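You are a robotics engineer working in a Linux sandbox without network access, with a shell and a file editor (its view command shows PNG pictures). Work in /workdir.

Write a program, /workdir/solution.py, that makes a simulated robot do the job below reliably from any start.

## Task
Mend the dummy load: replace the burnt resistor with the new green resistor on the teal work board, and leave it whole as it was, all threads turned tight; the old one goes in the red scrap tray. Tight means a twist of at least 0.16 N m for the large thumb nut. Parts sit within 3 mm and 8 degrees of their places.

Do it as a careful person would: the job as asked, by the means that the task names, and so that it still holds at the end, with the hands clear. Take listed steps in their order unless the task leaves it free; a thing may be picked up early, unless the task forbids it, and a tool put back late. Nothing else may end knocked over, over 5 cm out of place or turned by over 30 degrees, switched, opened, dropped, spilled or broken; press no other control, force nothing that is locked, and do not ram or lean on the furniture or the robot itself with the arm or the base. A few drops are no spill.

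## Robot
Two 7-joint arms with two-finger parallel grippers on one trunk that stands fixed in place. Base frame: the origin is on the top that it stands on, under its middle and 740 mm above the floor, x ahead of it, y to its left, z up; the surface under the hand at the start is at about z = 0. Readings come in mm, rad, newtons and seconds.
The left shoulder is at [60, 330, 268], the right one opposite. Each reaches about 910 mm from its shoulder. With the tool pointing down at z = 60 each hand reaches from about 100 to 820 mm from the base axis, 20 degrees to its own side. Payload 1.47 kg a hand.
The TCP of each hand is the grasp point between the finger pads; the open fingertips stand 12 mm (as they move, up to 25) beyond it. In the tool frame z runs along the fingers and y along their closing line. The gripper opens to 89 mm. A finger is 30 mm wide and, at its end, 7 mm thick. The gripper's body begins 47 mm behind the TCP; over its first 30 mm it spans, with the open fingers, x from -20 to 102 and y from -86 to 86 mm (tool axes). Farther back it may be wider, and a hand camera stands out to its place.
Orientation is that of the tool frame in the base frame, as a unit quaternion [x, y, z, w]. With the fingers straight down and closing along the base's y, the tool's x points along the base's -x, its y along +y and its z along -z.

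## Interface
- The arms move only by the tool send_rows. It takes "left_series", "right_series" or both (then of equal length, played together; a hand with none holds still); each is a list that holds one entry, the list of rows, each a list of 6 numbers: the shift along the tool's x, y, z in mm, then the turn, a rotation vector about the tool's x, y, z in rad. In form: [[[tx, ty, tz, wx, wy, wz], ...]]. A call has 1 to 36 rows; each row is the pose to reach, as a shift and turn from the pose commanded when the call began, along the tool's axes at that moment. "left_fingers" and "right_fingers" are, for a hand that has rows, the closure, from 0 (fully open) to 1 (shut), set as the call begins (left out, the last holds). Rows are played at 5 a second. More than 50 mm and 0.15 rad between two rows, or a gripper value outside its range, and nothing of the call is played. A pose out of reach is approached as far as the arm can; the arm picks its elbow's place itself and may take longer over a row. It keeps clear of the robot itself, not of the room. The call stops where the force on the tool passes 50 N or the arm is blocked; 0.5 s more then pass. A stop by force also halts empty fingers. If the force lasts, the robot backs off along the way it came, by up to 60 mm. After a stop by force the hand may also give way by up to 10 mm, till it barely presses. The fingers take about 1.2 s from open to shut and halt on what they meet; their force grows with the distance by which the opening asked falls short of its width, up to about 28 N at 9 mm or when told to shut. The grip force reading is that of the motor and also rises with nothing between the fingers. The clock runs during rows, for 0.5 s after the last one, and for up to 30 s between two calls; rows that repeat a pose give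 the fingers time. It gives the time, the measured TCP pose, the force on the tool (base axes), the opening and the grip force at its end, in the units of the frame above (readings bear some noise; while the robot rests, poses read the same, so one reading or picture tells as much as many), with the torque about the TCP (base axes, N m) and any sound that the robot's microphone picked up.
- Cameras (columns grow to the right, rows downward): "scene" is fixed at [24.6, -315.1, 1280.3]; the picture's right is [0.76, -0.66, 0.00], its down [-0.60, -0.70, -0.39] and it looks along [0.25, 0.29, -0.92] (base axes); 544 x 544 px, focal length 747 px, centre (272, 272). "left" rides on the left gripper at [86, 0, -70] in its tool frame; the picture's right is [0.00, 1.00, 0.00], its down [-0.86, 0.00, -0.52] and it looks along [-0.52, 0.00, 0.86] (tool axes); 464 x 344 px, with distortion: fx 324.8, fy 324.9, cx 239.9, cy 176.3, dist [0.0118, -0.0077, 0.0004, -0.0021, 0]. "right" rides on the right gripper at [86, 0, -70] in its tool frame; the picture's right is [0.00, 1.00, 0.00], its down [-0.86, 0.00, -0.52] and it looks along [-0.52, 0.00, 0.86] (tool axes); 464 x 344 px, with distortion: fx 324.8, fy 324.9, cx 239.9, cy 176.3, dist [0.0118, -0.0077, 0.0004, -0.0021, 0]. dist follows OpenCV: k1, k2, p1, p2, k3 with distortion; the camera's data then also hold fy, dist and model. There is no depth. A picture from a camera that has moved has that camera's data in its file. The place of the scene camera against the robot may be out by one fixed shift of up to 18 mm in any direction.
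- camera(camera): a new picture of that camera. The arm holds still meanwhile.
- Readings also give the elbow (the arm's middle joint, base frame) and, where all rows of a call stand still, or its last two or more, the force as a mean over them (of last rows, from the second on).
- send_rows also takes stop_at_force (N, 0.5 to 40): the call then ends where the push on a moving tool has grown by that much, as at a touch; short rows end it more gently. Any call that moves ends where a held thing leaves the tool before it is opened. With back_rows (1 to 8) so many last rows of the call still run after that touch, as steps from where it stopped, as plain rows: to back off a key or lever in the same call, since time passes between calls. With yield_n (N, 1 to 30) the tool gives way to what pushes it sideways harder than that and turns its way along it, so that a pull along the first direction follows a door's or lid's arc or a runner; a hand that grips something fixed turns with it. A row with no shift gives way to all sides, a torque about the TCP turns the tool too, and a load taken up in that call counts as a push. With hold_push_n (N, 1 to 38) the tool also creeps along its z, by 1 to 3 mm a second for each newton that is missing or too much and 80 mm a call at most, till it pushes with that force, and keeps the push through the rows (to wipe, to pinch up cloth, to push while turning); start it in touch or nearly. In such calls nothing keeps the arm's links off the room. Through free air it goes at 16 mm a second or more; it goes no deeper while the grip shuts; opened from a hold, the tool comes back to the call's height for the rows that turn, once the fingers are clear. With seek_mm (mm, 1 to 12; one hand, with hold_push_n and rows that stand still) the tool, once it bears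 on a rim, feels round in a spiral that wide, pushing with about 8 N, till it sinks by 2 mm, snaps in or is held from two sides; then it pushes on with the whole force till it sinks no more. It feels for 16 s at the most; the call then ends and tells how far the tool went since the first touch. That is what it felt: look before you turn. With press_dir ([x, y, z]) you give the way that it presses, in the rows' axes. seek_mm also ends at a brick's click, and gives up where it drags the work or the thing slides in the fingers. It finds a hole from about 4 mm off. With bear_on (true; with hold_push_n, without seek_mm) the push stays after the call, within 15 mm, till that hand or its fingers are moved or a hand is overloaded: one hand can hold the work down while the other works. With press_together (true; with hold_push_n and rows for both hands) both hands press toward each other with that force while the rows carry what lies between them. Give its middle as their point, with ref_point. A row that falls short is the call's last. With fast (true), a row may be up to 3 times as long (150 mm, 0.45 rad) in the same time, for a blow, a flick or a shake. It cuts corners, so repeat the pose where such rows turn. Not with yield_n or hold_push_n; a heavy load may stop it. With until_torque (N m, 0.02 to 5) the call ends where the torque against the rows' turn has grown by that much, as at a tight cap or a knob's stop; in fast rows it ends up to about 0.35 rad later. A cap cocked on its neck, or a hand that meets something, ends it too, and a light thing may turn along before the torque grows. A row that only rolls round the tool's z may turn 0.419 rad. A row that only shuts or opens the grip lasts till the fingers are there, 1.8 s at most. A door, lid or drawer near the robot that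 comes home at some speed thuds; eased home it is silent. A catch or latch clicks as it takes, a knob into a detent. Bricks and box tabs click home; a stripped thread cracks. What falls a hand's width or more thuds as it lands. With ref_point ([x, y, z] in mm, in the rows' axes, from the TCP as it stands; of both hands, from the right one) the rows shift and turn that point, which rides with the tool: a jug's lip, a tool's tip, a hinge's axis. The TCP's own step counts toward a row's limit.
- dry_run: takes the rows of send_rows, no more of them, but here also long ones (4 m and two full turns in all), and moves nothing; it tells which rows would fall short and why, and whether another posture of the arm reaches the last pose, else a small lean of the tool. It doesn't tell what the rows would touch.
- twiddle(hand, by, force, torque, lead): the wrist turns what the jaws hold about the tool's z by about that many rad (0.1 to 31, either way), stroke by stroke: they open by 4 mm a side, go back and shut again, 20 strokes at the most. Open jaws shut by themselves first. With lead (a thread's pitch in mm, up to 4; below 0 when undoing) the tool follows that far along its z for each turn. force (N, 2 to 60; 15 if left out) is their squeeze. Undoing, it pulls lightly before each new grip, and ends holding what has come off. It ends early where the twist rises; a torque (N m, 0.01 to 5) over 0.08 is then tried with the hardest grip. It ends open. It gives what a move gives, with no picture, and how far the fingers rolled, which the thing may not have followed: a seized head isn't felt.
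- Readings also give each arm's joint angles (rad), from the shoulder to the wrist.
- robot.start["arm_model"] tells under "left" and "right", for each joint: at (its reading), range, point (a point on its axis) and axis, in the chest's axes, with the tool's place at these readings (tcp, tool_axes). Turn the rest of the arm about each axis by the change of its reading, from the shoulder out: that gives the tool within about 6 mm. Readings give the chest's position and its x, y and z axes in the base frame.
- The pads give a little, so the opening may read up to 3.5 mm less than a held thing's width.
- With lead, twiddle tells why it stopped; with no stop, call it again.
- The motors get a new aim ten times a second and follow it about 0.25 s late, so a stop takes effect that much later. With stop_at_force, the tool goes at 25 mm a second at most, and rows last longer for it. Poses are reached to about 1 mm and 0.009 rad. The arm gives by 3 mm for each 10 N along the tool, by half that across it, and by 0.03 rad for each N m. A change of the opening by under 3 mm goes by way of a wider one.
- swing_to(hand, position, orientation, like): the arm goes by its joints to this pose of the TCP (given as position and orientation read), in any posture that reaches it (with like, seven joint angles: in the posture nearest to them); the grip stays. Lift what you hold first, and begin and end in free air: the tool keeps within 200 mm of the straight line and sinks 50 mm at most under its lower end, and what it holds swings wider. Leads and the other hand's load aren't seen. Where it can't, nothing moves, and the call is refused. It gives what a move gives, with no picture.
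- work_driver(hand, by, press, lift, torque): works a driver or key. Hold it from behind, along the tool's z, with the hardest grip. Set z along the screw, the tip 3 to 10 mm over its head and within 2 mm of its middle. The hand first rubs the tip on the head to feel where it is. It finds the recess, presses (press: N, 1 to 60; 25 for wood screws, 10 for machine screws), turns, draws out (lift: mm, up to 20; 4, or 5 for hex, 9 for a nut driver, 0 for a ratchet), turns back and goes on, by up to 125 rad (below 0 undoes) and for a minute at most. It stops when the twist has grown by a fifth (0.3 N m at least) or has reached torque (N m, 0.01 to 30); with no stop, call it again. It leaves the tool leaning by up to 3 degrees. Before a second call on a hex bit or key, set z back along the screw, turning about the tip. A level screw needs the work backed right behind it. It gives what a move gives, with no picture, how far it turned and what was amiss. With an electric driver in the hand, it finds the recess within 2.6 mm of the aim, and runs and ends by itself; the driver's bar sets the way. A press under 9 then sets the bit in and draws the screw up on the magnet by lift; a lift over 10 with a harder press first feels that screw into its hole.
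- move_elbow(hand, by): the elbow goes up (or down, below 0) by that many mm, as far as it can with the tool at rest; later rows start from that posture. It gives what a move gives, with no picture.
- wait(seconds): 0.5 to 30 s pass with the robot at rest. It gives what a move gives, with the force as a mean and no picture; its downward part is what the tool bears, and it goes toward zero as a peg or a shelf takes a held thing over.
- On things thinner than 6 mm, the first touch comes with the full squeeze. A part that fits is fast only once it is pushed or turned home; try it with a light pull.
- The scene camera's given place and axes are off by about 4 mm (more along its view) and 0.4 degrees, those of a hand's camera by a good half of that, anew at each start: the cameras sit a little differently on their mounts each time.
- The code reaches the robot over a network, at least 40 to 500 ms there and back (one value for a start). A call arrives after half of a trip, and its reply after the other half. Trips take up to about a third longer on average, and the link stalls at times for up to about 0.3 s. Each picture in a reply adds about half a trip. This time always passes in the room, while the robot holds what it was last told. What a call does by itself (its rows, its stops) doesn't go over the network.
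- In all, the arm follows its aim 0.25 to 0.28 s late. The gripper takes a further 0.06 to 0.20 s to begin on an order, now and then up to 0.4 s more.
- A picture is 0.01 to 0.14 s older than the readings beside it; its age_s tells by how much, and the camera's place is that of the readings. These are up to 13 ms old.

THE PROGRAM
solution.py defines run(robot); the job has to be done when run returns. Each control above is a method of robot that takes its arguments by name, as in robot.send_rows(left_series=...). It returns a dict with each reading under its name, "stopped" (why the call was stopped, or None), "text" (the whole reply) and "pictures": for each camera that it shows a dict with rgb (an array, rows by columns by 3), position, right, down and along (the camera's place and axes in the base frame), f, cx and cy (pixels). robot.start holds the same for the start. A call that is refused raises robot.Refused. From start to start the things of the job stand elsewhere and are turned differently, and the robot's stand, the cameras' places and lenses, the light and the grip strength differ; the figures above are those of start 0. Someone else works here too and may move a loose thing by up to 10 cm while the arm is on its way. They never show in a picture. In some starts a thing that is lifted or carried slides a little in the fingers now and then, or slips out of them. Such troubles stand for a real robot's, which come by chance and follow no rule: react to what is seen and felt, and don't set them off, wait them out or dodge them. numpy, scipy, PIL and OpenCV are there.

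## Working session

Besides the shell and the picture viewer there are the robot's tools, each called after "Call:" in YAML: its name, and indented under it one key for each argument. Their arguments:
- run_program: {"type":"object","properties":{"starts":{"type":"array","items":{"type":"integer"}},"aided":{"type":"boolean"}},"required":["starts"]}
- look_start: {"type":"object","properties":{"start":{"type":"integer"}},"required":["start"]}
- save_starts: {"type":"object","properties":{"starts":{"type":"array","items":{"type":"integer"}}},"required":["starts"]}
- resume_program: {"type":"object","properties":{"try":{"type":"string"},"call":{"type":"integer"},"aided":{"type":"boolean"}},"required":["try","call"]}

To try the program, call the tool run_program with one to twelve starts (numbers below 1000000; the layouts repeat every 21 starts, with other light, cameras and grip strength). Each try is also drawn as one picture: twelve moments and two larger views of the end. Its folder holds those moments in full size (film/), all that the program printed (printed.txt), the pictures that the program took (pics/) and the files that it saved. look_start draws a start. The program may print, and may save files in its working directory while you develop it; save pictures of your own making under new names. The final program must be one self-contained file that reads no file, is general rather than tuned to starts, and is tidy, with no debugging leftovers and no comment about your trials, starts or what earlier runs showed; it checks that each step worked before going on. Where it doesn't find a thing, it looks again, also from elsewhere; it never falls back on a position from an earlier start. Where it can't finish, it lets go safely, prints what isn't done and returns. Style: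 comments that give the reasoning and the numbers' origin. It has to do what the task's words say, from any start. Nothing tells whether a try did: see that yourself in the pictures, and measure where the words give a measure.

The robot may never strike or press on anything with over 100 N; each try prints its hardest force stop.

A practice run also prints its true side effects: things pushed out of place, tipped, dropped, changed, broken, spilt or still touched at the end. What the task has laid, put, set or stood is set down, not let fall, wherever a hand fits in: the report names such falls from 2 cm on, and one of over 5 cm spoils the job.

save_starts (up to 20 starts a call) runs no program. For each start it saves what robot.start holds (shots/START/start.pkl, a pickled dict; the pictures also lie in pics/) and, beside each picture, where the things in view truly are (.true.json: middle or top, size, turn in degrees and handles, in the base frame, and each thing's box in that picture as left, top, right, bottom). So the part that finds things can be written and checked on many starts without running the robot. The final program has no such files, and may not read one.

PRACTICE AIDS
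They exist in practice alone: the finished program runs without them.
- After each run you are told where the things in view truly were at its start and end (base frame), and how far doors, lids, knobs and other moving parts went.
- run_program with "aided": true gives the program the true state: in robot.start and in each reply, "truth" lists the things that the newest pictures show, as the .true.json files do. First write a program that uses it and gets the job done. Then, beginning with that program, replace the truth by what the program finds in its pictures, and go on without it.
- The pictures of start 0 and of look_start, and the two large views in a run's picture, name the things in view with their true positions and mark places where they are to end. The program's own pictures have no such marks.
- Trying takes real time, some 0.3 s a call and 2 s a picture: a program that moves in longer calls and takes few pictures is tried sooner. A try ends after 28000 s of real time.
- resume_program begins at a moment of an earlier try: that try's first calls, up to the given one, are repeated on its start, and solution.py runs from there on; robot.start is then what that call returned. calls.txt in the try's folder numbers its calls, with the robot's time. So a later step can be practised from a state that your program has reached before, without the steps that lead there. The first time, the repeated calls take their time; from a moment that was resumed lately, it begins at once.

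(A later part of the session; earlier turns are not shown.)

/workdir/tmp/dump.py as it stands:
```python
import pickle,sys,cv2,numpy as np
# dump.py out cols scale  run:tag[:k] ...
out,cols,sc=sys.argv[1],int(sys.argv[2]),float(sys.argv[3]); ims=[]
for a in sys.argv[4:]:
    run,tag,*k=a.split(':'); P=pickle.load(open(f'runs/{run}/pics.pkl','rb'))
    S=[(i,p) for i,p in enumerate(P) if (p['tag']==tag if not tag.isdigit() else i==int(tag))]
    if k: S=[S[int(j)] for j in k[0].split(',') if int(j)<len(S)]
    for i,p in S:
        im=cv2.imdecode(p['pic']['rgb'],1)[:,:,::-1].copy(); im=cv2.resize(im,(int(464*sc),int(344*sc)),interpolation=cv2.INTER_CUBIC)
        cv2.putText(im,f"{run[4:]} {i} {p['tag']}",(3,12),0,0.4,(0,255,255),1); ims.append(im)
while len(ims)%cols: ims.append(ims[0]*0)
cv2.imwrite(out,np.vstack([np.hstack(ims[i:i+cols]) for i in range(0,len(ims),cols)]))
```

```bash
cd /workdir && for s in 28 30 25 7 1 3 5 23; do echo "--- $s"; n=$(grep -n "DROP" runs/018_start$s/log.txt | cut -d: -f1); tail -n +$n runs/018_start$s/log.txt | grep -E "DROP|RESULT|SETBACK|spot|grasp" | cut -c1-200; done; n=$(grep -n "DROP" runs/018_start30/log.txt | cut -d: -f1); tail -n +$n runs/018_start30/log.txt | cut -c1-200 | sed -n 25,75p
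```

```text
--- 28
DROP burnt resistor side [344.9 -38.1  65. ] -> [([309.0, -25.0, 34.0], 121)]
  grasp burnt resistor [307.8 -24.9  33.1] [0.81, 0.29, 0.5] off [-22.7  -6.    7.1] yaw 6 pitch 30 w 32 False err [-1.2  0.1 -0.9] tilt 121
RESULT FAILED the scrap tray is nowhere to be seen
--- 30
DROP burnt resistor lane [444.2 -59.2  33. ] -> [([475.0, -14.0, 19.0], 90)]
  grasp burnt resistor [475.  -14.8  19.4] [0.84, 0.54, 0.01] off [14.2  9.3 18. ] yaw -162 pitch 0 w 35 False err [-0.  -0.8  0.4] tilt 90
RESULT FAILED the scrap tray is nowhere to be seen
--- 25
DROP burnt resistor side [351.1  11.9  65. ] -> []
  grasp burnt resistor [268.9 -65.6  18.3] [0.8, -0.59, -0.0] off [ 5.9  8.  18. ] yaw -126 pitch 0 w 64 False err [-0.1  0.4 -0.7] tilt 90
SETBACK The burnt resistor: it has to be stood up first. Trying again.
  spot burnt resistor [445.5 -10.3  18.3] [0.0, 1.0, -0.0] yaw -0 pitch 0
SETBACK The burnt resistor: the fingers could not get round it. Trying again.
  grasp burnt resistor [445.3  -9.4  20.6] [0.06, 0.99, 0.14] off [ 0.  0. 18.] yaw -3 pitch 0 w 66 False err [0.3 0.6 1.6] tilt 90
SETBACK The burnt resistor: it has to be stood up first. Trying again.
  spot burnt resistor [445.5 -10.3  18.3] [0.0, 1.0, 0.0] yaw -0 pitch 2
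  grasp burnt resistor [445.7 -10.8  18.3] [-0.03, 1.0, -0.0] off [ 0.  0. 18.] yaw 2 pitch 0 w 64 False err [-0.3  0.2 -0.7] tilt 90
SETBACK The burnt resistor: it has to be stood up first. Trying again.
  spot burnt resistor [445.5 -10.3  18.3] [0.0, 1.0, -0.0] yaw -0 pitch -0
  grasp burnt resistor [445.3 -10.4  18.3] [-0.01, 1.0, 0.0] off [ 0.  0. 18.] yaw 1 pitch 0 w 64 False err [ 0.3  0.6 -0.7] tilt 90
SETBACK The burnt resistor: it has to be stood up first. Trying again.
  spot burnt resistor [445.5 -10.3  18.3] [0.0, 1.0, -0.0] yaw -0 pitch 1
  grasp burnt resistor [444.7  -9.8  18.3] [0.01, 1.0, -0.0] off [ 0.  0. 18.] yaw -1 pitch 0 w 64 False err [-0.3  0.2 -0.7] tilt 90
SETBACK The burnt resistor: it has to be stood up first. Trying again.
  spot burnt resistor [ 349.5 -202.3   18.3] [-1.0, -0.0, -0.0] yaw 90 pitch -3
  grasp burnt resistor [ 349.5 -201.9   18.3] [-1.0, 0.0, 0.0] off [-12.3   0.2  20.7] yaw -181 pitch 15 w 19 False err [ 0.5  0.1 -0.7] tilt 90
RESULT ok burnt resistor t 560
--- 7
DROP burnt resistor lane [284.   99.7  33. ] -> [([335.0, 133.0, 19.0], 90)]
SETBACK The burnt resistor: the fingers could not get round it. Trying again.
SETBACK The burnt resistor: the fingers could not get round it. Trying again.
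SETBACK The burnt resistor: the fingers could not get round it. Trying again.
  grasp burnt resistor [337.7 137.6  33.1] [-0.83, 0.23, 0.5] off [-26.4   7.4  21.2] yaw -16 pitch 45 w 19 False err [ 2.7  4.6 14.1] tilt 90
SETBACK The burnt resistor: the fingers did not shut on it. Trying again.
SETBACK The burnt resistor: the fingers could not get round it. Trying again.
SETBACK The burnt resistor: the fingers could not get round it. Trying again.
SETBACK The burnt resistor: the fingers could not get round it. Trying again.
SETBACK The burnt resistor: the fingers could not get round it. Trying again.
SETBACK The burnt resistor: the fingers could not get round it. Trying again.
  grasp burnt resistor [335.8 138.1  18.3] [-1.0, 0.09, 0.0] off [-31.   -0.9  20.7] yaw -170 pitch -15 w 35 False err [-0.2  0.1 -0.7] tilt 90
RESULT ok burnt resistor t 615
--- 1
DROP burnt resistor side [384.4  12.3  65. ] -> [([419.0, 10.0, 34.0], 122)]
  grasp burnt resistor [420.3   9.2  38.3] [0.82, 0.17, -0.55] off [-9.3 -2.  26.7] yaw 12 pitch -15 w 19 False err [ 1.3 -0.8  4.3] tilt 122
RESULT ok burnt resistor t 217
--- 3
DROP burnt resistor side [367.3 112.3  65. ] -> [([258.0, 113.0, 19.0], 90)]
  grasp burnt resistor [256.7 113.5  21.8] [-1.0, 0.02, 0.06] off [17.  -0.3 18. ] yaw -181 pitch 0 w 19 False err [-1.3  0.5  2.8] tilt 90
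RESULT ok burnt resistor t 94
--- 5
DROP burnt resistor side [331.   12.4  65. ] -> [([219.0, 15.0, 23.0], 90)]
RESULT ok burnt resistor t 41
--- 23
DROP burnt resistor lane [284.  229.9  33. ] -> [([207.0, 239.0, 17.0], 104)]
RESULT FAILED the burnt resistor is nowhere to be seen
#219 t423.2 send_rows {} p [491.   -6.3 206.7] yaw -162 q3 0.7 q7 -2.0 F [ 0.2  0.4 -0.3] Tz 0.01 w 19.2 
== t423 pick_up burnt resistor
#220 t426.5 send_rows {} p [ 230.6 -161.7  204. ] yaw -162 q3 0.9 q7 -1.4 F [-0.6  0.  -1.2] Tz -0.01 w 19.2 
#221 t429.6 send_rows {} p [ 229.5 -160.8  206.8] yaw -79 q3 0.7 q7 -0.0 F [ 0.1  0.  -0.9] Tz 0.0 w 19.2 
#223 t431.0 send_rows {} p [ 229.6 -160.1  215.9] yaw -79 q3 0.7 q7 -0.0 F [ 0.   0.3 -0.9] Tz -0.01 w 19.2 
PIC 29 practice>scrap_burnt>put_in_tray>find>confirm
  cand scrap tray [('0.83/0.93', [229.4, -161.0, 35.0], [-0.19, 0.98, 0.0]), ('0.83/0.92', [229.4, -161.0, 35.0], [0.19, -0.98, 0.0])] err [0.4 0.  0. ] tilt 0
#225 t432.4 send_rows {} p [ 228.4 -160.8  207. ] yaw -79 q3 0.7 q7 -0.0 F [ 0.3  0.1 -0.3] Tz -0.01 w 19.2 
#226 t433.6 send_rows {} p [ 228.4 -160.8  206.8] yaw -79 q3 0.7 q7 -0.0 F [-0.6  0.1 -0.1] Tz 0.0 w 19.2 
#227 t434.7 send_rows {} p [ 228.4 -160.8  206.8] yaw -79 q3 0.7 q7 -0.0 F [ 1.1 -0.7 -0.9] Tz 0.01 w 19.2 
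#228 t440.6 send_rows {'stop_at_force': 4} p [ 221.1 -145.    85.8] yaw -79 q3 0.6 q7 0.1 F [-0.8 -0.2  0. ] Tz -0.01 w 19.2 
PIC 30 practice>scrap_burnt>put_in_tray>stays
  cand scrap tray [('0.85/0.80', [229.3, -161.2, 35.0], [0.2, -0.98, 0.0]), ('0.81/0.71', [231.6, -173.0, 35.0], [-0.2, 0.98, 0.0])] err [ 0.3 -0.2  0. ] tilt 0
#230 t443.3 send_rows {'stop_at_force': 4} p [ 222.  -146.5   49.2] yaw -79 q3 0.6 q7 0.1 F [-0.2  0.1 -0.7] Tz 0.0 w 19.2 
#231 t444.9 send_rows {'stop_at_force': 3} p [ 221.2 -145.9   40.9] yaw -79 q3 0.6 q7 0.1 F [0.1 0.3 0.9] Tz 0.0 w 19.2 ["stopped in row 5 (left hand): the force on the tool changed by as much as was 
#232 t446.4 send_rows {'left_fingers': np.float64(0.36)} p [ 222.2 -145.4   40.6] yaw -79 q3 0.6 q7 0.1 F [ 0.9 -0.4 -1. ] Tz 0.02 w 55.5 
#234 t448.6 send_rows {} p [ 220.9 -145.8  215.2] yaw -79 q3 0.7 q7 -0.0 F [ 0.3 -0.7 -1.3] Tz -0.02 w 55.5 
#235 t449.9 send_rows {} p [ 229.  -160.6  215. ] yaw -79 q3 0.7 q7 -0.0 F [ 0.5 -0.5 -0.9] Tz -0.03 w 55.5 
PIC 31 practice>scrap_burnt>put_in_tray>find>confirm
  cand scrap tray [('0.62/0.07', [226.4, -163.9, 35.0], [0.21, -0.98, 0.0])] err [  -5.6   12.1 -175. ] tilt 0
#238 t454.5 send_rows {} p [ 228.3 -161.1  214.8] yaw 36 q3 0.5 q7 1.9 F [-1.   0.7 -0.7] Tz 0.0 w 55.5 
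PIC 32 practice>scrap_burnt>put_in_tray>find>confirm
  cand scrap tray [('0.65/0.12', [232.4, -160.3, 35.0], [0.26, -0.97, 0.0])] err [  -8.6   -8.3 -175. ] tilt 0
#240 t456.9 send_rows {} p [ 192.5 -161.6  224.7] yaw -0 q3 0.6 q7 1.9 F [ 0.1  0.1 -1.2] Tz 0.02 w 55.5 
PIC 33 practice>scrap_burnt>put_in_tray>find>look_down
  cand scrap tray [] 
#242 t460.2 send_rows {} p [321.4 187.8 345.7] yaw 0 q3 -0.1 q7 0.9 F [ 0.6  0.  -1.6] Tz -0.01 w 55.5 
PIC 34 practice>scrap_burnt>put_in_tray>find>look_down
  cand scrap tray [] 
#244 t462.4 send_rows {} p [322.2  38.7 346.4] yaw 0 q3 0.1 q7 1.2 F [-0.1 -0.6 -0.9] Tz 0.02 w 55.5 
PIC 35 practice>scrap_burnt>put_in_tray>find>look_down
  cand scrap tray [] 
#246 t464.9 send_rows {} p [ 321.8 -111.6  346.5] yaw 0 q3 0.4 q7 1.4 F [-0.3  0.2  0.3] Tz 0.0 w 55.5 
PIC 36 practice>scrap_burnt>put_in_tray>find>look_down
  cand scrap tray [('0.90/0.34', [188.9, -68.0, 35.0], [-0.01, 1.0, 0.0])] err [-155.1   43.  -316. ] tilt 29
#249 t469.0 send_rows {} p [189.6 -68.8 214. ] yaw -90 q3 0.2 q7 -0.3 F [-0.1  0.4 -0.4] Tz 0.0 w 55.5 
PIC 37 practice>scrap_burnt>put_in_tray>find>confirm
  cand scrap tray [('0.70/0.25', [188.8, -61.8, 35.0], [0.03, -1.0, 0.0])] err [  -1.2   22.2 -173. ] tilt 2
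#252 t473.4 send_rows {} p [188.9 -67.9 215.3] yaw 25 q3 0.3 q7 1.7 F [ 0.1 -0.5 -0.6] Tz 0.02 w 55.5 
PIC 38 practice>scrap_burnt>put_in_tray>find>confirm
  cand scrap tray [('0.63/0.07', [191.0, -67.4, 35.0], [0.03, -1.0, 0.0])] err [ -12.    -6.4 -175. ] tilt 2
#254 t476.5 send_rows {} p [ 462.5 -189.5  344.3] yaw 0 q3 0.2 q7 1.2 F [ 0.4  0.1 -1. ] Tz -0.02 w 55.5 
PIC 39 practice>scrap_burnt>put_in_tray>find>look_down
  cand scrap tray [('0.00/0.00', [318.3, -248.3, 35.0], [-0.0, 1.0, 0.0]), ('0.00/0.00', [314.0, -130.8, 35.0], [-0.03, 1.0, 0.0])] err [-166.7  -59.3 -313. ] tilt 29
#257 t480.8 send_rows {} p [ 318.7 -249.3  214.6] yaw -90 q3 0.5 q7 -0.3 F [ 0.5 -0.4 -2.2] Tz -0.04 w 55.5 
PIC 40 practice>scrap_burnt>put_in_tray>find>confirm
  cand scrap tray [('0.72/0.05', [262.5, 19.0, 35.0], [0.0, 1.0, 0.0]), ('0.62/0.04', [318.2, -249.6, 35.0], [-0.06, -1.0, 0.0])] err [ -56.5  283.  -174. ] tilt 2
#260 t485.3 send_rows {} p [ 318.4 -247.6  215.3] yaw 25 q3 0.1 q7 1.6 F [-0.8 -0.7 -1.3] Tz -0.01 w 55.5 
PIC 41 practice>scrap_burnt>put_in_tray>find>confirm
  cand scrap tray [('0.64/0.04', [319.8, -248.2, 35.0], [0.02, -1.0, 0.0])] err [ -11.2   -7.2 -174. ] tilt 2
#263 t489.8 send_rows {} p [ 314.7 -131.6  214.5] yaw -88 q3 0.4 q7 -0.4 F [-0.3  0.5 -1.1] Tz -0.02 w 55.5 
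```

```bash
cd /workdir && n=$(grep -n "DROP" runs/018_start23/log.txt | cut -d: -f1); tail -n +$n runs/018_start23/log.txt | grep -E "PIC|cand" | cut -c1-260; python3 tmp/dump.py tmp/m.png 4 1 018_start23:{26,27,28,29,30,31,32,33}
```

```text
PIC 24 practice>scrap_burnt>find>find>confirm
  cand dummy load [('0.82/0.81', [364.2, 136.0, 33.0], [-0.0, 1.0, 0.0]), ('0.82/0.80', [364.2, 136.0, 33.0], [0.0, -1.0, 0.0])] err [  0.2   8.  -31. ] tilt 0
PIC 25 practice>scrap_burnt>find>look_down
  cand burnt resistor [('0.60/0.22', [225.8, -10.3, 28.9], [-0.01, 0.89, 0.46]), ('0.67/0.19', [225.9, -9.1, 33.1], [-0.03, 0.87, 0.5]), ('0.61/0.18', [222.7, -11.4, 24.1], [-0.03, 0.87, 0.5])] no truth
PIC 26 practice>scrap_burnt>find>confirm
  cand burnt resistor [] 
PIC 27 practice>scrap_burnt>find>confirm
  cand burnt resistor [] 
PIC 28 practice>scrap_burnt>find>look_down
  cand burnt resistor [('0.75/0.92', [214.3, 242.1, 32.4], [-0.46, -0.2, 0.87]), ('0.74/0.84', [217.8, 243.1, 41.4], [-0.46, -0.21, 0.87]), ('0.73/0.85', [203.6, 238.1, 24.1], [0.81, 0.3, 0.5])] err [ 7.3  3.1 15.4] tilt 104
PIC 29 practice>scrap_burnt>find>look_down
  cand burnt resistor [('0.92/0.43', [205.2, 219.3, 32.0], [0.0, 0.0, 1.0]), ('0.73/0.47', [206.4, 222.3, 34.9], [-0.01, -0.11, 0.99]), ('0.61/0.38', [206.8, 224.0, 24.1], [0.83, -0.25, 0.5])] err [ -1.8 -19.7  15. ] tilt 104
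PIC 30 practice>scrap_burnt>find>look_down
  cand burnt resistor [('0.71/0.54', [528.9, -45.7, 41.4], [-0.36, -0.35, 0.87]), ('0.70/0.50', [532.7, -45.6, 32.4], [-0.36, -0.35, 0.87]), ('0.66/0.50', [529.1, -57.2, 41.4], [-0.37, 0.33, 0.87])] err [ 321.9 -284.7   24.4] tilt 104
PIC 31 practice>scrap_burnt>find>confirm
  cand burnt resistor [('0.72/0.39', [531.1, -40.6, 41.8], [-0.25, -0.48, 0.84]), ('0.70/0.34', [531.2, -40.7, 41.4], [-0.26, -0.43, 0.87])] no truth
PIC 32 practice>scrap_burnt>find>confirm
  cand burnt resistor [('0.61/0.22', [180.4, 22.2, 34.9], [-0.92, -0.11, 0.37]), ('0.60/0.16', [200.2, 24.4, 22.8], [-0.26, -0.28, 0.92])] no truth
PIC 33 practice>scrap_burnt>find>look_down
  cand burnt resistor [] 
PIC 34 practice>scrap_burnt>find>look_down
  cand burnt resistor [] 
PIC 35 practice>scrap_burnt>find>look_down
  cand burnt resistor [] 
PIC 36 practice>scrap_burnt>find>look_down
  cand burnt resistor [('0.70/0.78', [206.3, 238.1, 24.1], [0.82, 0.27, 0.5]), ('0.67/0.80', [207.3, 237.4, 32.4], [-0.41, -0.28, 0.87]), ('0.67/0.78', [207.4, 237.2, 32.4], [-0.42, -0.27, 0.87])] err [-0.7 -0.9  7.1] tilt 104
PIC 37 practice>scrap_burnt>find>look_down
  cand burnt resistor [] 
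```

View /workdir/tmp/m.png

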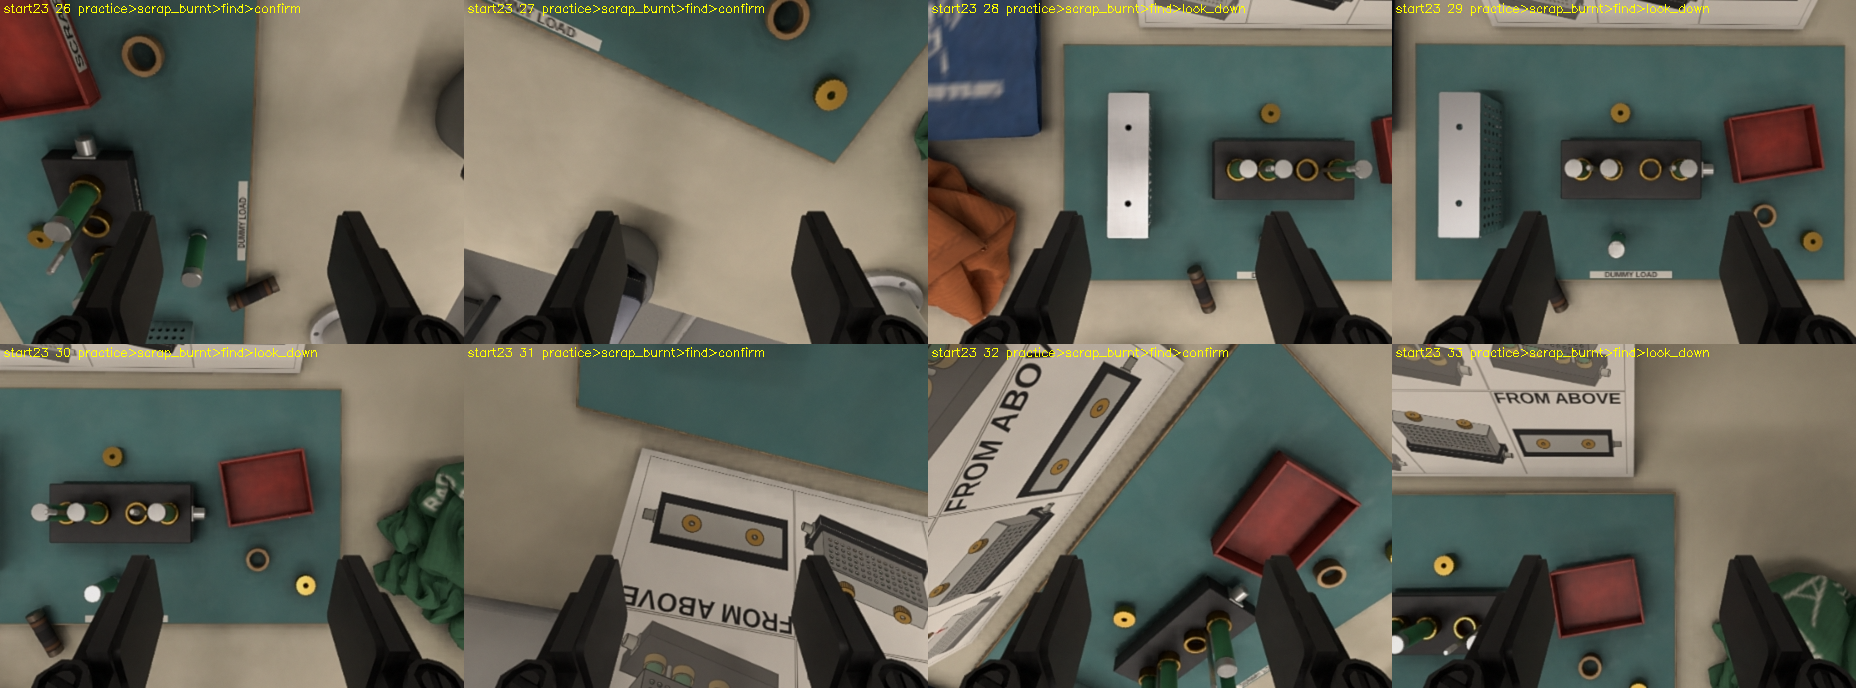

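```bash
cd /workdir && grep -E "spot cover|cand cover" runs/018_start7/log.txt | cut -c1-150; n=$(grep -n "DROP" runs/018_start7/log.txt | cut -d: -f1); tail -n +$n runs/018_start7/log.txt | grep -E "PIC|cand|stop_at" | cut -c1-250 | head -60; python3 tmp/dump.py tmp/m.png 4 1 018_start7:{25,26,27,28,29,30,31,32}
```

```text
  cand cover [('1.10/0.92', [364.1, -13.9, 103.0], [-0.0, 1.0, 0.0]), ('1.10/0.92', [364.1, -13.9, 103.0], [0.0, -1.0, 0.0]), ('0.81/0.33', [560.2, 85
  cand cover [('1.12/0.88', [364.0, -13.5, 103.0], [0.0, -1.0, 0.0]), ('1.11/0.63', [364.0, -20.9, 103.0], [-0.0, 1.0, 0.0])] err [ 0.   0.5 -0. ] til
  cand cover [('1.10/0.83', [364.0, -13.3, 103.0], [0.0, -1.0, 0.0]), ('1.10/0.60', [364.2, -67.5, 103.0], [-0.0, 1.0, 0.0])] err [ 0.   0.7 -0. ] til
  spot cover [393.7 190.3  79. ] [1.0, -0.0, 0.0] yaw 0 pitch 0
  cand cover [('1.13/1.00', [393.9, 190.3, 79.0], [1.0, -0.0, 0.0]), ('1.13/1.00', [393.9, 190.3, 79.0], [1.0, -0.0, 0.0])] err [-0.1  0.3  0. ] tilt 
PIC 24 practice>scrap_burnt>find>find>confirm
  cand dummy load [('0.80/0.79', [364.0, -13.9, 33.0], [0.0, -1.0, 0.0]), ('0.80/0.78', [364.0, -14.0, 33.0], [-0.0, 1.0, 0.0])] err [ -0.    8.1 -31. ] tilt 0
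PIC 25 practice>scrap_burnt>find>look_down
  cand burnt resistor [('0.96/0.72', [335.4, 133.4, 18.3], [-1.0, 0.08, 0.0]), ('0.96/0.72', [335.4, 133.4, 18.3], [1.0, -0.08, 0.0])] err [ 0.4  0.4 -0.7] tilt 90
PIC 26 practice>scrap_burnt>find>confirm
  cand burnt resistor [('0.80/0.65', [335.0, 132.3, 18.3], [-1.0, 0.09, 0.0]), ('0.80/0.65', [335.0, 132.3, 18.3], [1.0, -0.09, 0.0]), ('0.80/0.64', [335.0, 132.3, 18.3], [-1.0, 0.09, 0.0])] err [-0.  -0.7 -0.7] tilt 90
#226 t410.0 send_rows {'stop_at_force': 6} p [336.3 132.5  91.3] yaw 85 q3 0.2 q7 2.1 F [ 0.4 -0.4  2.8] Tz -0.01 w 86.8 ["stopped in row 4 (left hand): the force on the tool changed by as much as was asked; the commanded pose now lies on the row's l
PIC 27 practice>scrap_burnt>pick_up>reach_for>find>confirm
  cand burnt resistor [('0.86/0.64', [335.6, 132.9, 18.3], [-1.0, 0.1, 0.0]), ('0.86/0.64', [335.6, 132.9, 18.3], [1.0, -0.1, 0.0]), ('0.86/0.64', [335.6, 132.8, 18.3], [-0.99, 0.1, 0.0])] err [ 0.6 -0.1 -0.7] tilt 90
#235 t429.3 send_rows {'stop_at_force': 6} p [335.3 126.3  69.8] yaw -95 q3 -0.6 q7 -1.4 F [-0.1  0.2  0.2] Tz -0.03 w 86.4 ["stopped in row 5 (left hand): the force on the tool changed by as much as was asked; the commanded pose now lies on the row'
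PIC 28 practice>scrap_burnt>pick_up>reach_for>find>confirm
  cand burnt resistor [('0.88/0.86', [335.3, 132.8, 18.3], [-1.0, 0.09, 0.0]), ('0.88/0.86', [335.2, 132.8, 18.3], [-1.0, 0.09, 0.0]), ('0.88/0.86', [335.2, 132.8, 18.3], [1.0, -0.09, 0.0])] err [ 0.3 -0.2 -0.7] tilt 90
#244 t448.3 send_rows {'stop_at_force': 6} p [335.  128.2  91.1] yaw 100 q3 0.7 q7 2.6 F [ 0.  -0.9  1.4] Tz 0.0 w 86.4 ["stopped in row 4 (left hand): the force on the tool changed by as much as was asked; the commanded pose now lies on the row's li
PIC 29 practice>scrap_burnt>pick_up>reach_for>find>confirm
  cand burnt resistor [('0.90/0.69', [335.1, 132.7, 18.3], [-0.99, 0.1, 0.0]), ('0.90/0.69', [335.1, 132.7, 18.3], [-0.99, 0.1, -0.0]), ('0.90/0.69', [335.1, 132.7, 18.3], [0.99, -0.1, -0.0])] err [ 0.1 -0.3 -0.7] tilt 90
PIC 30 practice>scrap_burnt>find>confirm
  cand burnt resistor [('0.75/0.80', [337.0, 137.4, 33.1], [-0.83, 0.24, 0.5]), ('0.89/0.62', [335.3, 132.9, 18.3], [-0.99, 0.1, 0.0]), ('0.75/0.73', [334.3, 137.8, 33.1], [0.86, 0.09, 0.5])] err [ 2.   4.4 14.1] tilt 90
#257 t474.2 send_rows {'stop_at_force': 6} p [313.1 145.6  94.9] yaw -16 q3 -0.4 q7 2.2 F [ 0.9 -0.1  0.6] Tz -0.01 w 40.8 
PIC 31 practice>scrap_burnt>pick_up>reach_for>stays
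  cand burnt resistor [('0.91/0.61', [335.0, 133.0, 18.3], [-1.0, 0.08, 0.0]), ('0.91/0.61', [335.0, 133.0, 18.3], [1.0, -0.08, 0.0]), ('0.72/0.59', [336.3, 134.1, 33.1], [-0.86, 0.13, 0.5])] err [-0.   0.  -0.7] tilt 90
PIC 32 practice>scrap_burnt>pick_up>reach_for>find>confirm
  cand burnt resistor [('0.88/0.65', [335.0, 132.7, 18.3], [-1.0, 0.09, 0.0]), ('0.88/0.65', [335.0, 132.7, 18.3], [1.0, -0.09, 0.0]), ('0.88/0.65', [335.0, 132.7, 18.3], [-1.0, 0.09, 0.0])] err [ 0.  -0.3 -0.7] tilt 90
#266 t490.5 send_rows {'stop_at_force': 6} p [338.2 132.8  91.3] yaw 85 q3 -0.3 q7 2.2 F [0.  0.4 2.2] Tz 0.04 w 85.9 ["stopped in row 4 (left hand): the force on the tool changed by as much as was asked; the commanded pose now lies on the row's line
PIC 33 practice>scrap_burnt>pick_up>reach_for>find>confirm
  cand burnt resistor [('0.89/0.85', [335.3, 132.7, 18.3], [-1.0, 0.09, 0.0]), ('0.89/0.85', [335.3, 132.7, 18.3], [1.0, -0.09, 0.0]), ('0.89/0.82', [335.3, 132.6, 18.3], [-1.0, 0.09, 0.0])] err [ 0.3 -0.3 -0.7] tilt 90
#278 t504.7 send_rows {'stop_at_force': 6} p [334.9 128.8  90.4] yaw 100 q3 -0.1 q7 2.6 F [-0.6 -0.5  2. ] Tz -0.04 w 88.8 ["stopped in row 4 (left hand): the force on the tool changed by as much as was asked; the commanded pose now lies on the row's
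PIC 34 practice>scrap_burnt>pick_up>reach_for>find>confirm
  cand burnt resistor [('0.87/0.72', [335.2, 132.7, 18.3], [-0.99, 0.1, 0.0]), ('0.87/0.72', [335.2, 132.7, 18.3], [0.99, -0.1, 0.0]), ('0.87/0.72', [335.2, 132.7, 18.3], [-0.99, 0.1, 0.0])] err [ 0.2 -0.3 -0.7] tilt 90
PIC 35 practice>scrap_burnt>find>confirm
  cand burnt resistor [('0.74/0.76', [336.3, 128.5, 33.1], [-0.86, -0.08, 0.5]), ('0.73/0.76', [332.8, 128.8, 33.1], [0.84, -0.23, 0.5]), ('0.88/0.62', [335.5, 133.1, 18.3], [-1.0, 0.1, 0.0])] err [ 1.3 -4.5 14.1] tilt 90
#293 t531.0 send_rows {'stop_at_force': 6} p [311.2 126.2  94.4] yaw 5 q3 0.2 q7 1.8 F [ 0.2  0.1 -0.6] Tz 0.0 w 40.7 
PIC 36 practice>scrap_burnt>pick_up>reach_for>stays
  cand burnt resistor [('0.84/0.78', [335.1, 133.1, 20.3], [-0.99, 0.09, -0.1]), ('0.84/0.78', [335.1, 133.1, 20.3], [0.99, -0.09, 0.1]), ('0.98/0.58', [334.9, 133.1, 18.3], [-1.0, 0.08, 0.0])] err [0.1 0.1 1.3] tilt 90
PIC 37 practice>scrap_burnt>pick_up>reach_for>find>confirm
  cand burnt resistor [('0.77/0.80', [335.2, 132.0, 20.3], [-0.99, 0.12, -0.1]), ('0.90/0.66', [335.2, 132.7, 18.3], [-1.0, 0.09, 0.0]), ('0.90/0.66', [335.2, 132.7, 18.3], [1.0, -0.09, 0.0])] err [ 0.2 -1.   1.3] tilt 90
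#303 t553.4 send_rows {'stop_at_force': 6} p [335.9 131.1  91.5] yaw 83 q3 -0.3 q7 2.2 F [-0.7  0.5  2.1] Tz 0.02 w 87.2 ["stopped in row 4 (left hand): the force on the tool changed by as much as was asked; the commanded pose now lies on the row's l
PIC 38 practice>scrap_burnt>pick_up>reach_for>find>confirm
  cand burnt resistor [('0.77/0.80', [335.4, 133.3, 20.3], [-0.99, 0.06, -0.1]), ('0.74/0.73', [336.7, 137.4, 33.1], [-0.83, 0.24, 0.5]), ('0.75/0.68', [333.9, 137.8, 33.1], [0.86, 0.09, 0.5])] err [0.4 0.3 1.3] tilt 90
#311 t571.1 send_rows {'stop_at_force': 6} p [335.7 127.1  76.8] yaw -93 q3 -1.4 q7 -0.7 F [ 0.5 -0.7  0.1] Tz 0.02 w 87.2 ["stopped in row 6 (left hand): the force on the tool changed by as much as was asked; the commanded pose now lies on the row's
PIC 39 practice>scrap_burnt>pick_up>reach_for>find>confirm
  cand burnt resistor [('0.87/0.81', [334.8, 132.6, 18.3], [-1.0, 0.09, 0.0]), ('0.87/0.81', [334.8, 132.6, 18.3], [1.0, -0.09, 0.0]), ('0.76/0.85', [334.8, 132.0, 20.3], [-0.99, 0.12, -0.1])] err [-0.2 -0.4 -0.7] tilt 90
PIC 40 practice>scrap_burnt>find>confirm
  cand burnt resistor [('0.87/0.64', [335.1, 133.2, 18.3], [-1.0, 0.1, 0.0]), ('0.87/0.64', [335.2, 133.2, 18.3], [-1.0, 0.1, 0.0]), ('0.87/0.64', [335.2, 133.2, 18.3], [1.0, -0.1, 0.0])] err [ 0.1  0.2 -0.7] tilt 90
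#324 t592.9 send_rows {'stop_at_force': 6} p [335.4 126.5  65.5] yaw -95 q3 -0.4 q7 -1.5 F [-0.5 -1.1  1. ] Tz -0.06 w 87.2 
PIC 41 practice>scrap_burnt>pick_up>reach_for>stays
  cand burnt resistor [('0.80/0.69', [335.5, 131.7, 22.3], [-0.97, 0.19, -0.16]), ('0.80/0.69', [335.5, 131.8, 22.2], [-0.97, 0.19, -0.16]), ('0.80/0.69', [335.5, 131.8, 22.2], [0.97, -0.19, 0.16])] err [ 0.5 -1.3  3.3] tilt 90
PIC 42 practice>scrap_burnt>pick_up>reach_for>find>confirm
  cand burnt resistor [('0.74/0.78', [337.7, 137.6, 33.1], [-0.83, 0.23, 0.5]), ('0.89/0.61', [335.3, 132.9, 18.3], [-1.0, 0.08, 0.0]), ('0.89/0.61', [335.3, 132.9, 18.3], [1.0, -0.08, 0.0])] err [ 2.7  4.6 14.1] tilt 90
#334 t614.5 send_rows {'stop_at_force': 6} p [311.5 144.   95.4] yaw -15 q3 -0.3 q7 2.3 F [ 0.  -0.3  0.6] Tz 0.01 w 40.4 
PIC 43 practice>scrap_burnt>pick_up>reach_for>stays
  cand burnt resistor [('0.98/0.59', [334.7, 132.7, 18.3], [-1.0, 0.08, 0.0]), ('0.98/0.59', [334.7, 132.7, 18.3], [1.0, -0.08, 0.0]), ('0.79/0.62', [335.8, 133.7, 33.1], [-0.86, 0.12, 0.5])] err [-0.3 -0.3 -0.7] tilt 90
#336 t617.5 send_rows {'stop_at_force': 6} p [311.2 144.   54. ] yaw -15 q3 -0.3 q7 2.7 F [ 0.4 -1.   0.3] Tz 0.0 w 40.4 
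PIC 44 practice>scrap_burnt>pick_up>reach_for>stays
  cand burnt resistor [('0.73/0.57', [334.5, 133.1, 21.0], [-0.99, 0.1, 0.07]), ('0.73/0.57', [334.5, 133.1, 21.0], [0.99, -0.1, -0.07]), ('0.68/0.53', [336.5, 133.4, 30.9], [-0.87, 0.07, 0.48])] err [-0.5  0.1  2. ] tilt 90
PIC 45 practice>scrap_burnt>find>confirm
  cand burnt resistor [('0.87/0.78', [335.6, 138.2, 18.3], [-1.0, 0.09, 0.0]), ('0.87/0.78', [335.6, 138.2, 18.3], [1.0, -0.09, 0.0]), ('0.71/0.62', [336.1, 137.5, 33.1], [0.86, -0.1, 0.5])] err [-0.4  0.2 -0.7] tilt 90
#349 t643.2 send_rows {'stop_at_force': 6} p [336.1 132.6  91.2] yaw 100 q3 0.7 q7 2.6 F [-0.4 -2.2  1.5] Tz -0.05 w 88.5 ["stopped in row 4 (left hand): the force on the tool changed by as much as was asked; the commanded pose now lies on the row's 
PIC 46 practice>scrap_burnt>pick_up>reach_for>find>confirm
  cand burnt resistor [('0.86/0.70', [335.5, 138.3, 18.3], [-0.99, 0.1, 0.0]), ('0.86/0.70', [335.5, 138.3, 18.3], [-0.99, 0.1, 0.0]), ('0.86/0.70', [335.5, 138.3, 18.3], [0.99, -0.1, 0.0])] err [-0.5  0.3 -0.7] tilt 90
#357 t656.6 send_rows {'stop_at_force': 6} p [336.2 139.7  90.4] yaw 84 q3 0.5 q7 1.9 F [-0.5 -0.5  1.3] Tz 0.0 w 88.7 ["stopped in row 4 (left hand): the force on the tool changed by as much as was asked; the commanded pose now lies on the row's lin
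```

View /workdir/tmp/m.png

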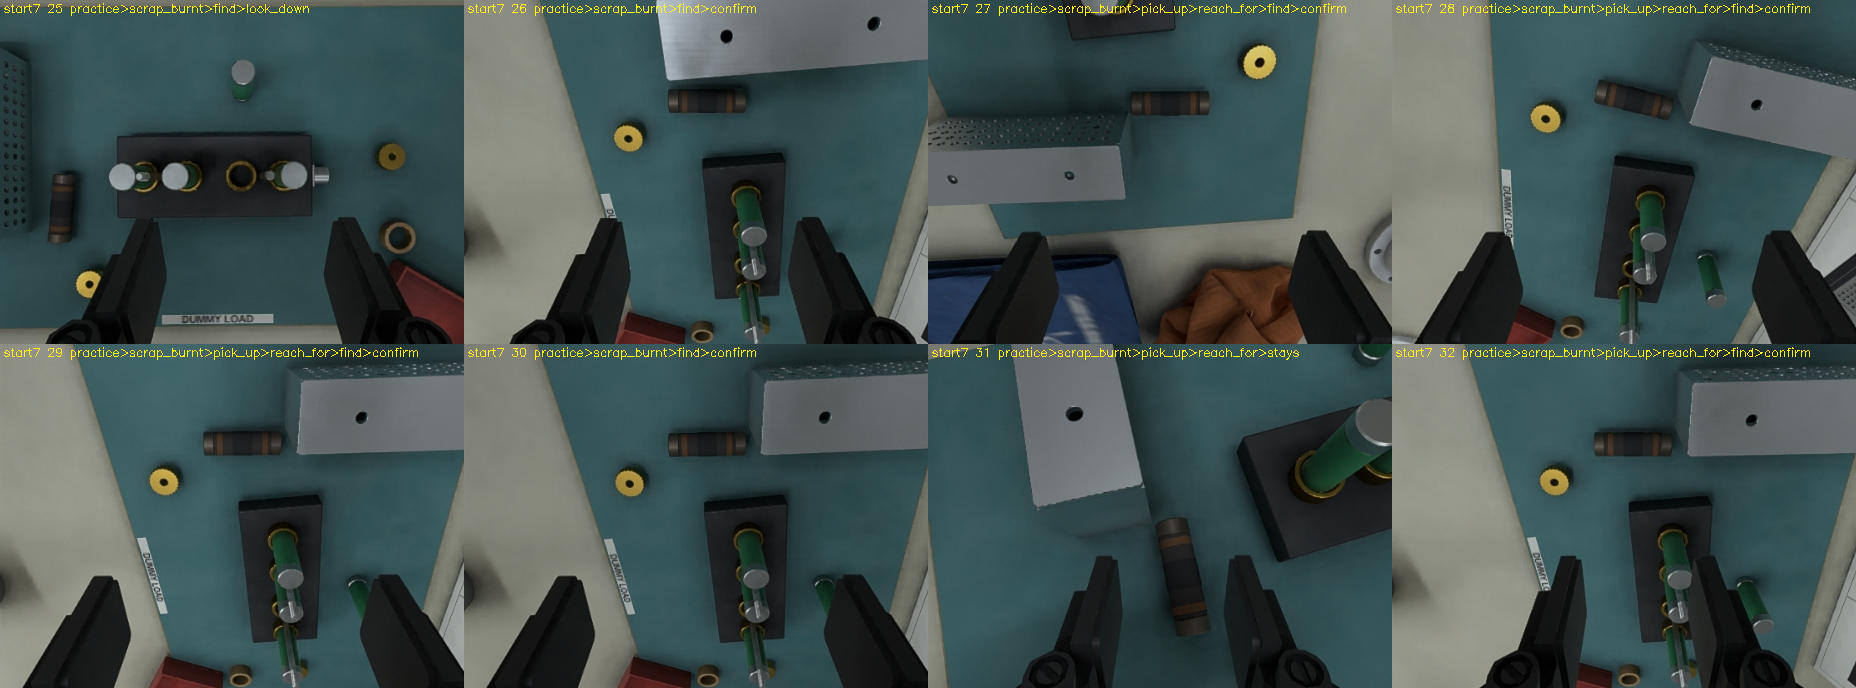

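```bash
cd /workdir && for s in 28 1 3 25; do echo "--- $s"; n=$(grep -n "DROP" runs/018_start$s/log.txt | cut -d: -f1); tail -n +$n runs/018_start$s/log.txt | grep -E "cand burnt" | cut -c22-250 | head -9; done; grep -h "cand new" runs/017_start23/log.txt | cut -c20-250 | sed -n 5,16p
```

```text
--- 28
 [('0.85/0.86', [308.3, -25.3, 33.1], [0.81, 0.3, 0.5]), ('0.81/0.47', [313.0, -22.9, 33.1], [-0.76, -0.42, 0.5]), ('0.96/0.35', [308.8, -22.5, 18.3], [0.91, 0.42, 0.0])] err [-0.7 -0.3 -0.9] tilt 121
 [('0.83/0.84', [308.0, -25.4, 33.1], [0.81, 0.3, 0.5]), ('0.83/0.81', [308.0, -25.4, 33.1], [0.81, 0.3, 0.5]), ('0.78/0.50', [317.3, -22.3, 41.4], [-0.39, -0.31, 0.87])] err [-1.  -0.4 -0.9] tilt 121
 [('0.85/0.65', [308.2, -25.4, 33.1], [0.81, 0.3, 0.5]), ('0.85/0.65', [308.3, -25.5, 33.1], [0.81, 0.3, 0.5]), ('0.92/0.41', [309.4, -22.8, 18.3], [0.92, 0.4, -0.0])] err [-0.8 -0.4 -0.9] tilt 121
 [('0.84/0.68', [307.8, -24.9, 33.1], [0.81, 0.29, 0.5]), ('0.84/0.66', [307.8, -25.0, 33.1], [0.81, 0.29, 0.5]), ('0.82/0.35', [312.2, -19.8, 18.3], [0.9, 0.43, 0.0])] err [-1.2  0.1 -0.9] tilt 121
--- 1
 [('0.78/0.51', [408.8, 8.4, 59.2], [-0.91, -0.2, 0.36]), ('0.70/0.50', [407.8, 8.4, 65.4], [-0.49, -0.08, 0.87]), ('0.78/0.43', [409.8, 7.7, 45.8], [0.97, 0.24, -0.04])] err [-10.2  -1.6  25.2] tilt 122
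 [('0.69/0.47', [408.5, 7.0, 33.1], [-0.85, -0.18, 0.5]), ('0.85/0.34', [143.7, -144.0, 9.3], [0.91, 0.42, 0.0]), ('0.85/0.34', [143.7, -144.0, 9.3], [-0.91, -0.42, 0.0])] err [-10.5  -3.   -0.9] tilt 122
 [('0.76/0.49', [408.6, 7.4, 39.4], [-0.99, -0.03, 0.1]), ('0.72/0.51', [407.6, 13.2, 25.3], [1.0, 0.0, -0.06]), ('0.72/0.51', [407.6, 13.2, 25.3], [-1.0, -0.0, 0.06])] err [-10.4  -2.6   5.4] tilt 122
 [('0.94/0.50', [421.1, 1.0, 18.3], [0.87, 0.5, 0.0]), ('0.94/0.50', [421.1, 1.0, 18.3], [-0.87, -0.5, 0.0]), ('0.80/0.55', [418.3, 7.3, 33.1], [0.62, 0.6, 0.5])] err [  2.1  -9.  -15.7] tilt 122
 [] 
 [('0.91/0.47', [417.9, 16.0, 18.3], [-1.0, 0.06, 0.0]), ('0.91/0.47', [417.9, 16.0, 18.3], [1.0, -0.06, 0.0]), ('0.70/0.54', [407.1, 11.6, 30.6], [-0.99, 0.01, 0.11])] err [ -1.1   6.  -15.7] tilt 122
 [('0.86/0.46', [411.9, 4.9, 18.3], [0.97, 0.26, 0.0]), ('0.81/0.49', [409.3, 9.5, 64.3], [-0.92, -0.21, 0.34]), ('0.76/0.46', [407.4, 8.1, 57.1], [-0.85, -0.18, 0.5])] err [ -7.1  -5.1 -15.7] tilt 122
 [('0.70/0.59', [410.4, 7.5, 37.0], [0.97, 0.19, -0.18]), ('0.81/0.43', [408.2, 8.0, 18.3], [0.98, 0.21, 0.0]), ('0.68/0.51', [403.1, 6.5, 22.9], [0.96, 0.19, -0.19])] err [-8.6 -2.5  3. ] tilt 122
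 [('0.83/0.62', [418.2, 8.0, 37.3], [-0.83, -0.18, 0.53]), ('0.81/0.55', [419.4, 9.6, 33.1], [-0.85, -0.17, 0.5]), ('0.82/0.46', [409.0, 15.3, 18.3], [1.0, -0.01, 0.0])] err [-0.8 -2.   3.3] tilt 122
--- 3
 [] 
 [('0.93/0.84', [257.5, 112.9, 18.3], [-1.0, 0.02, 0.0]), ('0.93/0.84', [257.5, 112.9, 18.3], [1.0, -0.02, 0.0]), ('0.77/0.82', [256.1, 118.9, 33.1], [0.85, 0.18, 0.5])] err [-0.5 -0.1 -0.7] tilt 90
 [('0.88/0.77', [257.7, 113.1, 18.3], [-1.0, 0.02, 0.0]), ('0.88/0.77', [257.7, 113.1, 18.3], [-1.0, 0.02, 0.0]), ('0.88/0.77', [257.7, 113.1, 18.3], [1.0, -0.02, 0.0])] err [-0.3  0.1 -0.7] tilt 90
 [('0.81/0.72', [256.7, 113.3, 21.8], [-1.0, 0.03, 0.06]), ('0.92/0.42', [258.0, 113.2, 18.3], [-1.0, 0.05, 0.0]), ('0.69/0.54', [250.0, 113.2, 20.3], [0.99, 0.01, -0.11])] err [-1.3  0.3  2.8] tilt 90
 [('0.83/0.62', [256.7, 113.5, 21.8], [-1.0, 0.02, 0.06]), ('0.85/0.38', [251.8, 113.0, 18.3], [1.0, 0.01, 0.0]), ('0.85/0.38', [251.8, 113.0, 18.3], [-1.0, -0.01, 0.0])] err [-1.3  0.5  2.8] tilt 90
 [('0.95/0.89', [400.1, -61.3, 22.4], [-0.84, 0.55, -0.0]), ('0.95/0.88', [400.0, -61.2, 22.3], [-0.84, 0.55, 0.0]), ('0.95/0.88', [400.0, -61.2, 22.3], [0.84, -0.55, 0.0])] err [ 0.1  0.7 -0.6] tilt 90
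--- 25
 [('0.64/0.27', [237.5, -72.0, 33.1], [0.7, -0.52, 0.5]), ('0.65/0.26', [238.1, -73.6, 33.1], [-0.47, 0.73, 0.5]), ('0.62/0.25', [234.6, -76.9, 28.3], [-0.68, 0.73, -0.05])] err [-31.5  -6.   14.1] tilt 90
 [('0.99/0.68', [268.5, -65.2, 18.3], [-0.81, 0.59, 0.0]), ('0.99/0.68', [268.5, -65.2, 18.3], [0.81, -0.59, 0.0]), ('0.84/0.50', [268.9, -67.4, 33.1], [0.66, -0.56, 0.5])] err [-0.5  0.8 -0.7] tilt 90
 [('0.91/0.76', [268.9, -65.6, 18.3], [-0.8, 0.59, 0.0]), ('0.91/0.76', [268.9, -65.6, 18.3], [0.8, -0.59, 0.0]), ('0.91/0.73', [268.9, -65.6, 18.3], [0.81, -0.59, -0.0])] err [-0.1  0.4 -0.7] tilt 90
 [('0.93/0.50', [269.5, -64.5, 18.3], [-0.8, 0.6, 0.0]), ('0.93/0.50', [269.5, -64.5, 18.3], [0.8, -0.6, 0.0]), ('0.93/0.49', [269.5, -64.5, 18.3], [0.8, -0.6, -0.0])] err [ 0.5  1.5 -0.7] tilt 90
 [('0.74/0.51', [267.7, -67.3, 22.2], [0.88, -0.43, -0.2]), ('0.74/0.50', [267.7, -67.2, 22.2], [-0.88, 0.43, 0.2]), ('0.88/0.41', [270.0, -64.3, 18.3], [0.8, -0.6, -0.0])] err [-1.3 -1.3  3.2] tilt 90
 [('0.95/0.65', [444.6, -9.4, 18.3], [0.02, 1.0, -0.0]), ('0.95/0.64', [444.6, -9.5, 18.3], [0.02, 1.0, -0.0]), ('0.95/0.64', [444.6, -9.5, 18.3], [-0.02, -1.0, 0.0])] err [-0.4  0.6 -0.7] tilt 90
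 [('1.01/0.62', [444.5, -10.3, 18.3], [0.01, 1.0, -0.0]), ('1.01/0.61', [444.5, -10.3, 18.3], [0.01, 1.0, 0.0]), ('1.01/0.61', [444.5, -10.3, 18.3], [-0.01, -1.0, 0.0])] err [-0.5 -0.3 -0.7] tilt 90
 [('0.92/0.61', [446.8, -9.2, 21.9], [0.14, 0.98, 0.17]), ('0.92/0.61', [446.8, -9.2, 21.9], [-0.14, -0.98, -0.17]), ('1.05/0.49', [444.1, -9.0, 18.3], [0.01, 1.0, 0.0])] err [1.8 0.8 2.9] tilt 90
 [('0.96/0.82', [444.6, -9.7, 18.3], [0.02, 1.0, 0.0]), ('0.96/0.82', [444.6, -9.7, 18.3], [-0.02, -1.0, 0.0]), ('0.82/0.72', [444.7, -11.5, 21.9], [0.03, 0.99, 0.17])] err [-0.4  0.3 -0.7] tilt 90
 [('1.13/0.65', [271.3, 153.3, 41.0], [0.0, 0.0, 1.0]), ('1.13/0.65', [271.3, 153.3, 41.0], [0.0, 0.0, 1.0]), ('0.64/0.21', [267.6, 150.7, 33.1], [-0.66, -0.56, 0.5])] err [0.3 0.3 0. ] tilt 0
 [('1.18/0.65', [271.2, 153.5, 41.0], [0.0, 0.0, 1.0]), ('1.18/0.65', [271.2, 153.5, 41.0], [0.0, 0.0, 1.0]), ('0.59/0.25', [267.5, 150.8, 41.4], [0.4, 0.29, 0.87])] err [0.2 0.5 0. ] tilt 0
 [('1.11/0.76', [268.1, 160.8, 41.0], [0.0, 0.0, 1.0]), ('1.11/0.76', [268.1, 160.9, 41.0], [0.0, 0.0, 1.0]), ('0.61/0.24', [263.4, 148.2, 41.4], [-0.19, -0.46, 0.87])] err [ 0.1 -0.2  0. ] tilt 0
 [('1.16/0.75', [268.2, 161.4, 41.0], [0.0, 0.0, 1.0]), ('1.16/0.75', [268.2, 161.4, 41.0], [0.0, 0.0, 1.0]), ('0.69/0.19', [265.6, 155.9, 33.1], [-0.32, -0.8, 0.5])] err [0.2 0.4 0. ] tilt 0
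 [('1.20/0.73', [268.3, 161.4, 41.0], [0.0, 0.0, 1.0]), ('1.20/0.73', [268.3, 161.4, 41.0], [0.0, 0.0, 1.0]), ('0.58/0.18', [266.1, 157.1, 41.4], [0.21, 0.45, 0.87])] err [0.3 0.4 0. ] tilt 0
 [('0.94/0.46', [352.3, 139.8, 42.3], [-0.68, 0.73, 0.0]), ('0.94/0.46', [352.3, 139.8, 42.3], [0.68, -0.73, 0.0]), ('0.73/0.43', [347.9, 136.9, 57.1], [0.57, -0.65, 0.5])] err [ 3.3  2.8 -7.7] tilt 105
 [('0.80/0.54', [352.0, 133.9, 57.1], [0.54, -0.67, 0.5]), ('0.88/0.42', [346.7, 138.1, 42.3], [-0.5, 0.87, 0.0]), ('0.88/0.42', [346.7, 138.1, 42.3], [0.5, -0.87, 0.0])] err [ 3.  -3.1  7.1] tilt 105
 [('0.88/0.71', [348.9, 137.6, 50.6], [-0.59, 0.77, -0.26]), ('0.88/0.71', [348.9, 137.6, 50.6], [0.59, -0.77, 0.26]), ('0.63/0.53', [354.3, 127.6, 64.5], [-0.5, 0.72, -0.48])] err [-0.1  0.6  0.6] tilt 105
 [('0.91/0.72', [348.8, 137.1, 50.6], [-0.59, 0.77, -0.26]), ('0.91/0.66', [348.6, 138.5, 57.1], [0.55, -0.67, 0.5]), ('0.79/0.58', [346.4, 142.6, 65.4], [0.35, -0.36, 0.87])] err [-0.2  0.1  0.6] tilt 105
 [('0.88/0.65', [349.9, 137.0, 50.6], [-0.58, 0.77, -0.26]), ('0.88/0.38', [349.6, 138.3, 57.1], [0.57, -0.65, 0.5]), ('0.88/0.30', [349.9, 133.6, 42.3], [-0.54, 0.84, 0.0])] err [0.9 0.  0.6] tilt 105
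 [('0.89/0.52', [349.5, 135.9, 50.6], [-0.59, 0.76, -0.26]), ('0.79/0.33', [348.0, 141.3, 57.1], [0.59, -0.64, 0.5]), ('0.80/0.27', [351.2, 132.5, 42.3], [-0.61, 0.79, -0.0])] err [ 0.5 -1.1  0.6] tilt 105
 [('1.03/0.75', [305.9, -5.1, 18.3], [-0.81, 0.58, -0.0]), ('1.03/0.75', [305.9, -5.1, 18.3], [0.81, -0.58, 0.0]), ('0.74/0.49', [310.6, -8.0, 33.1], [0.72, -0.49, 0.5])] err [-0.1 -0.1 -0.7] tilt 90
```

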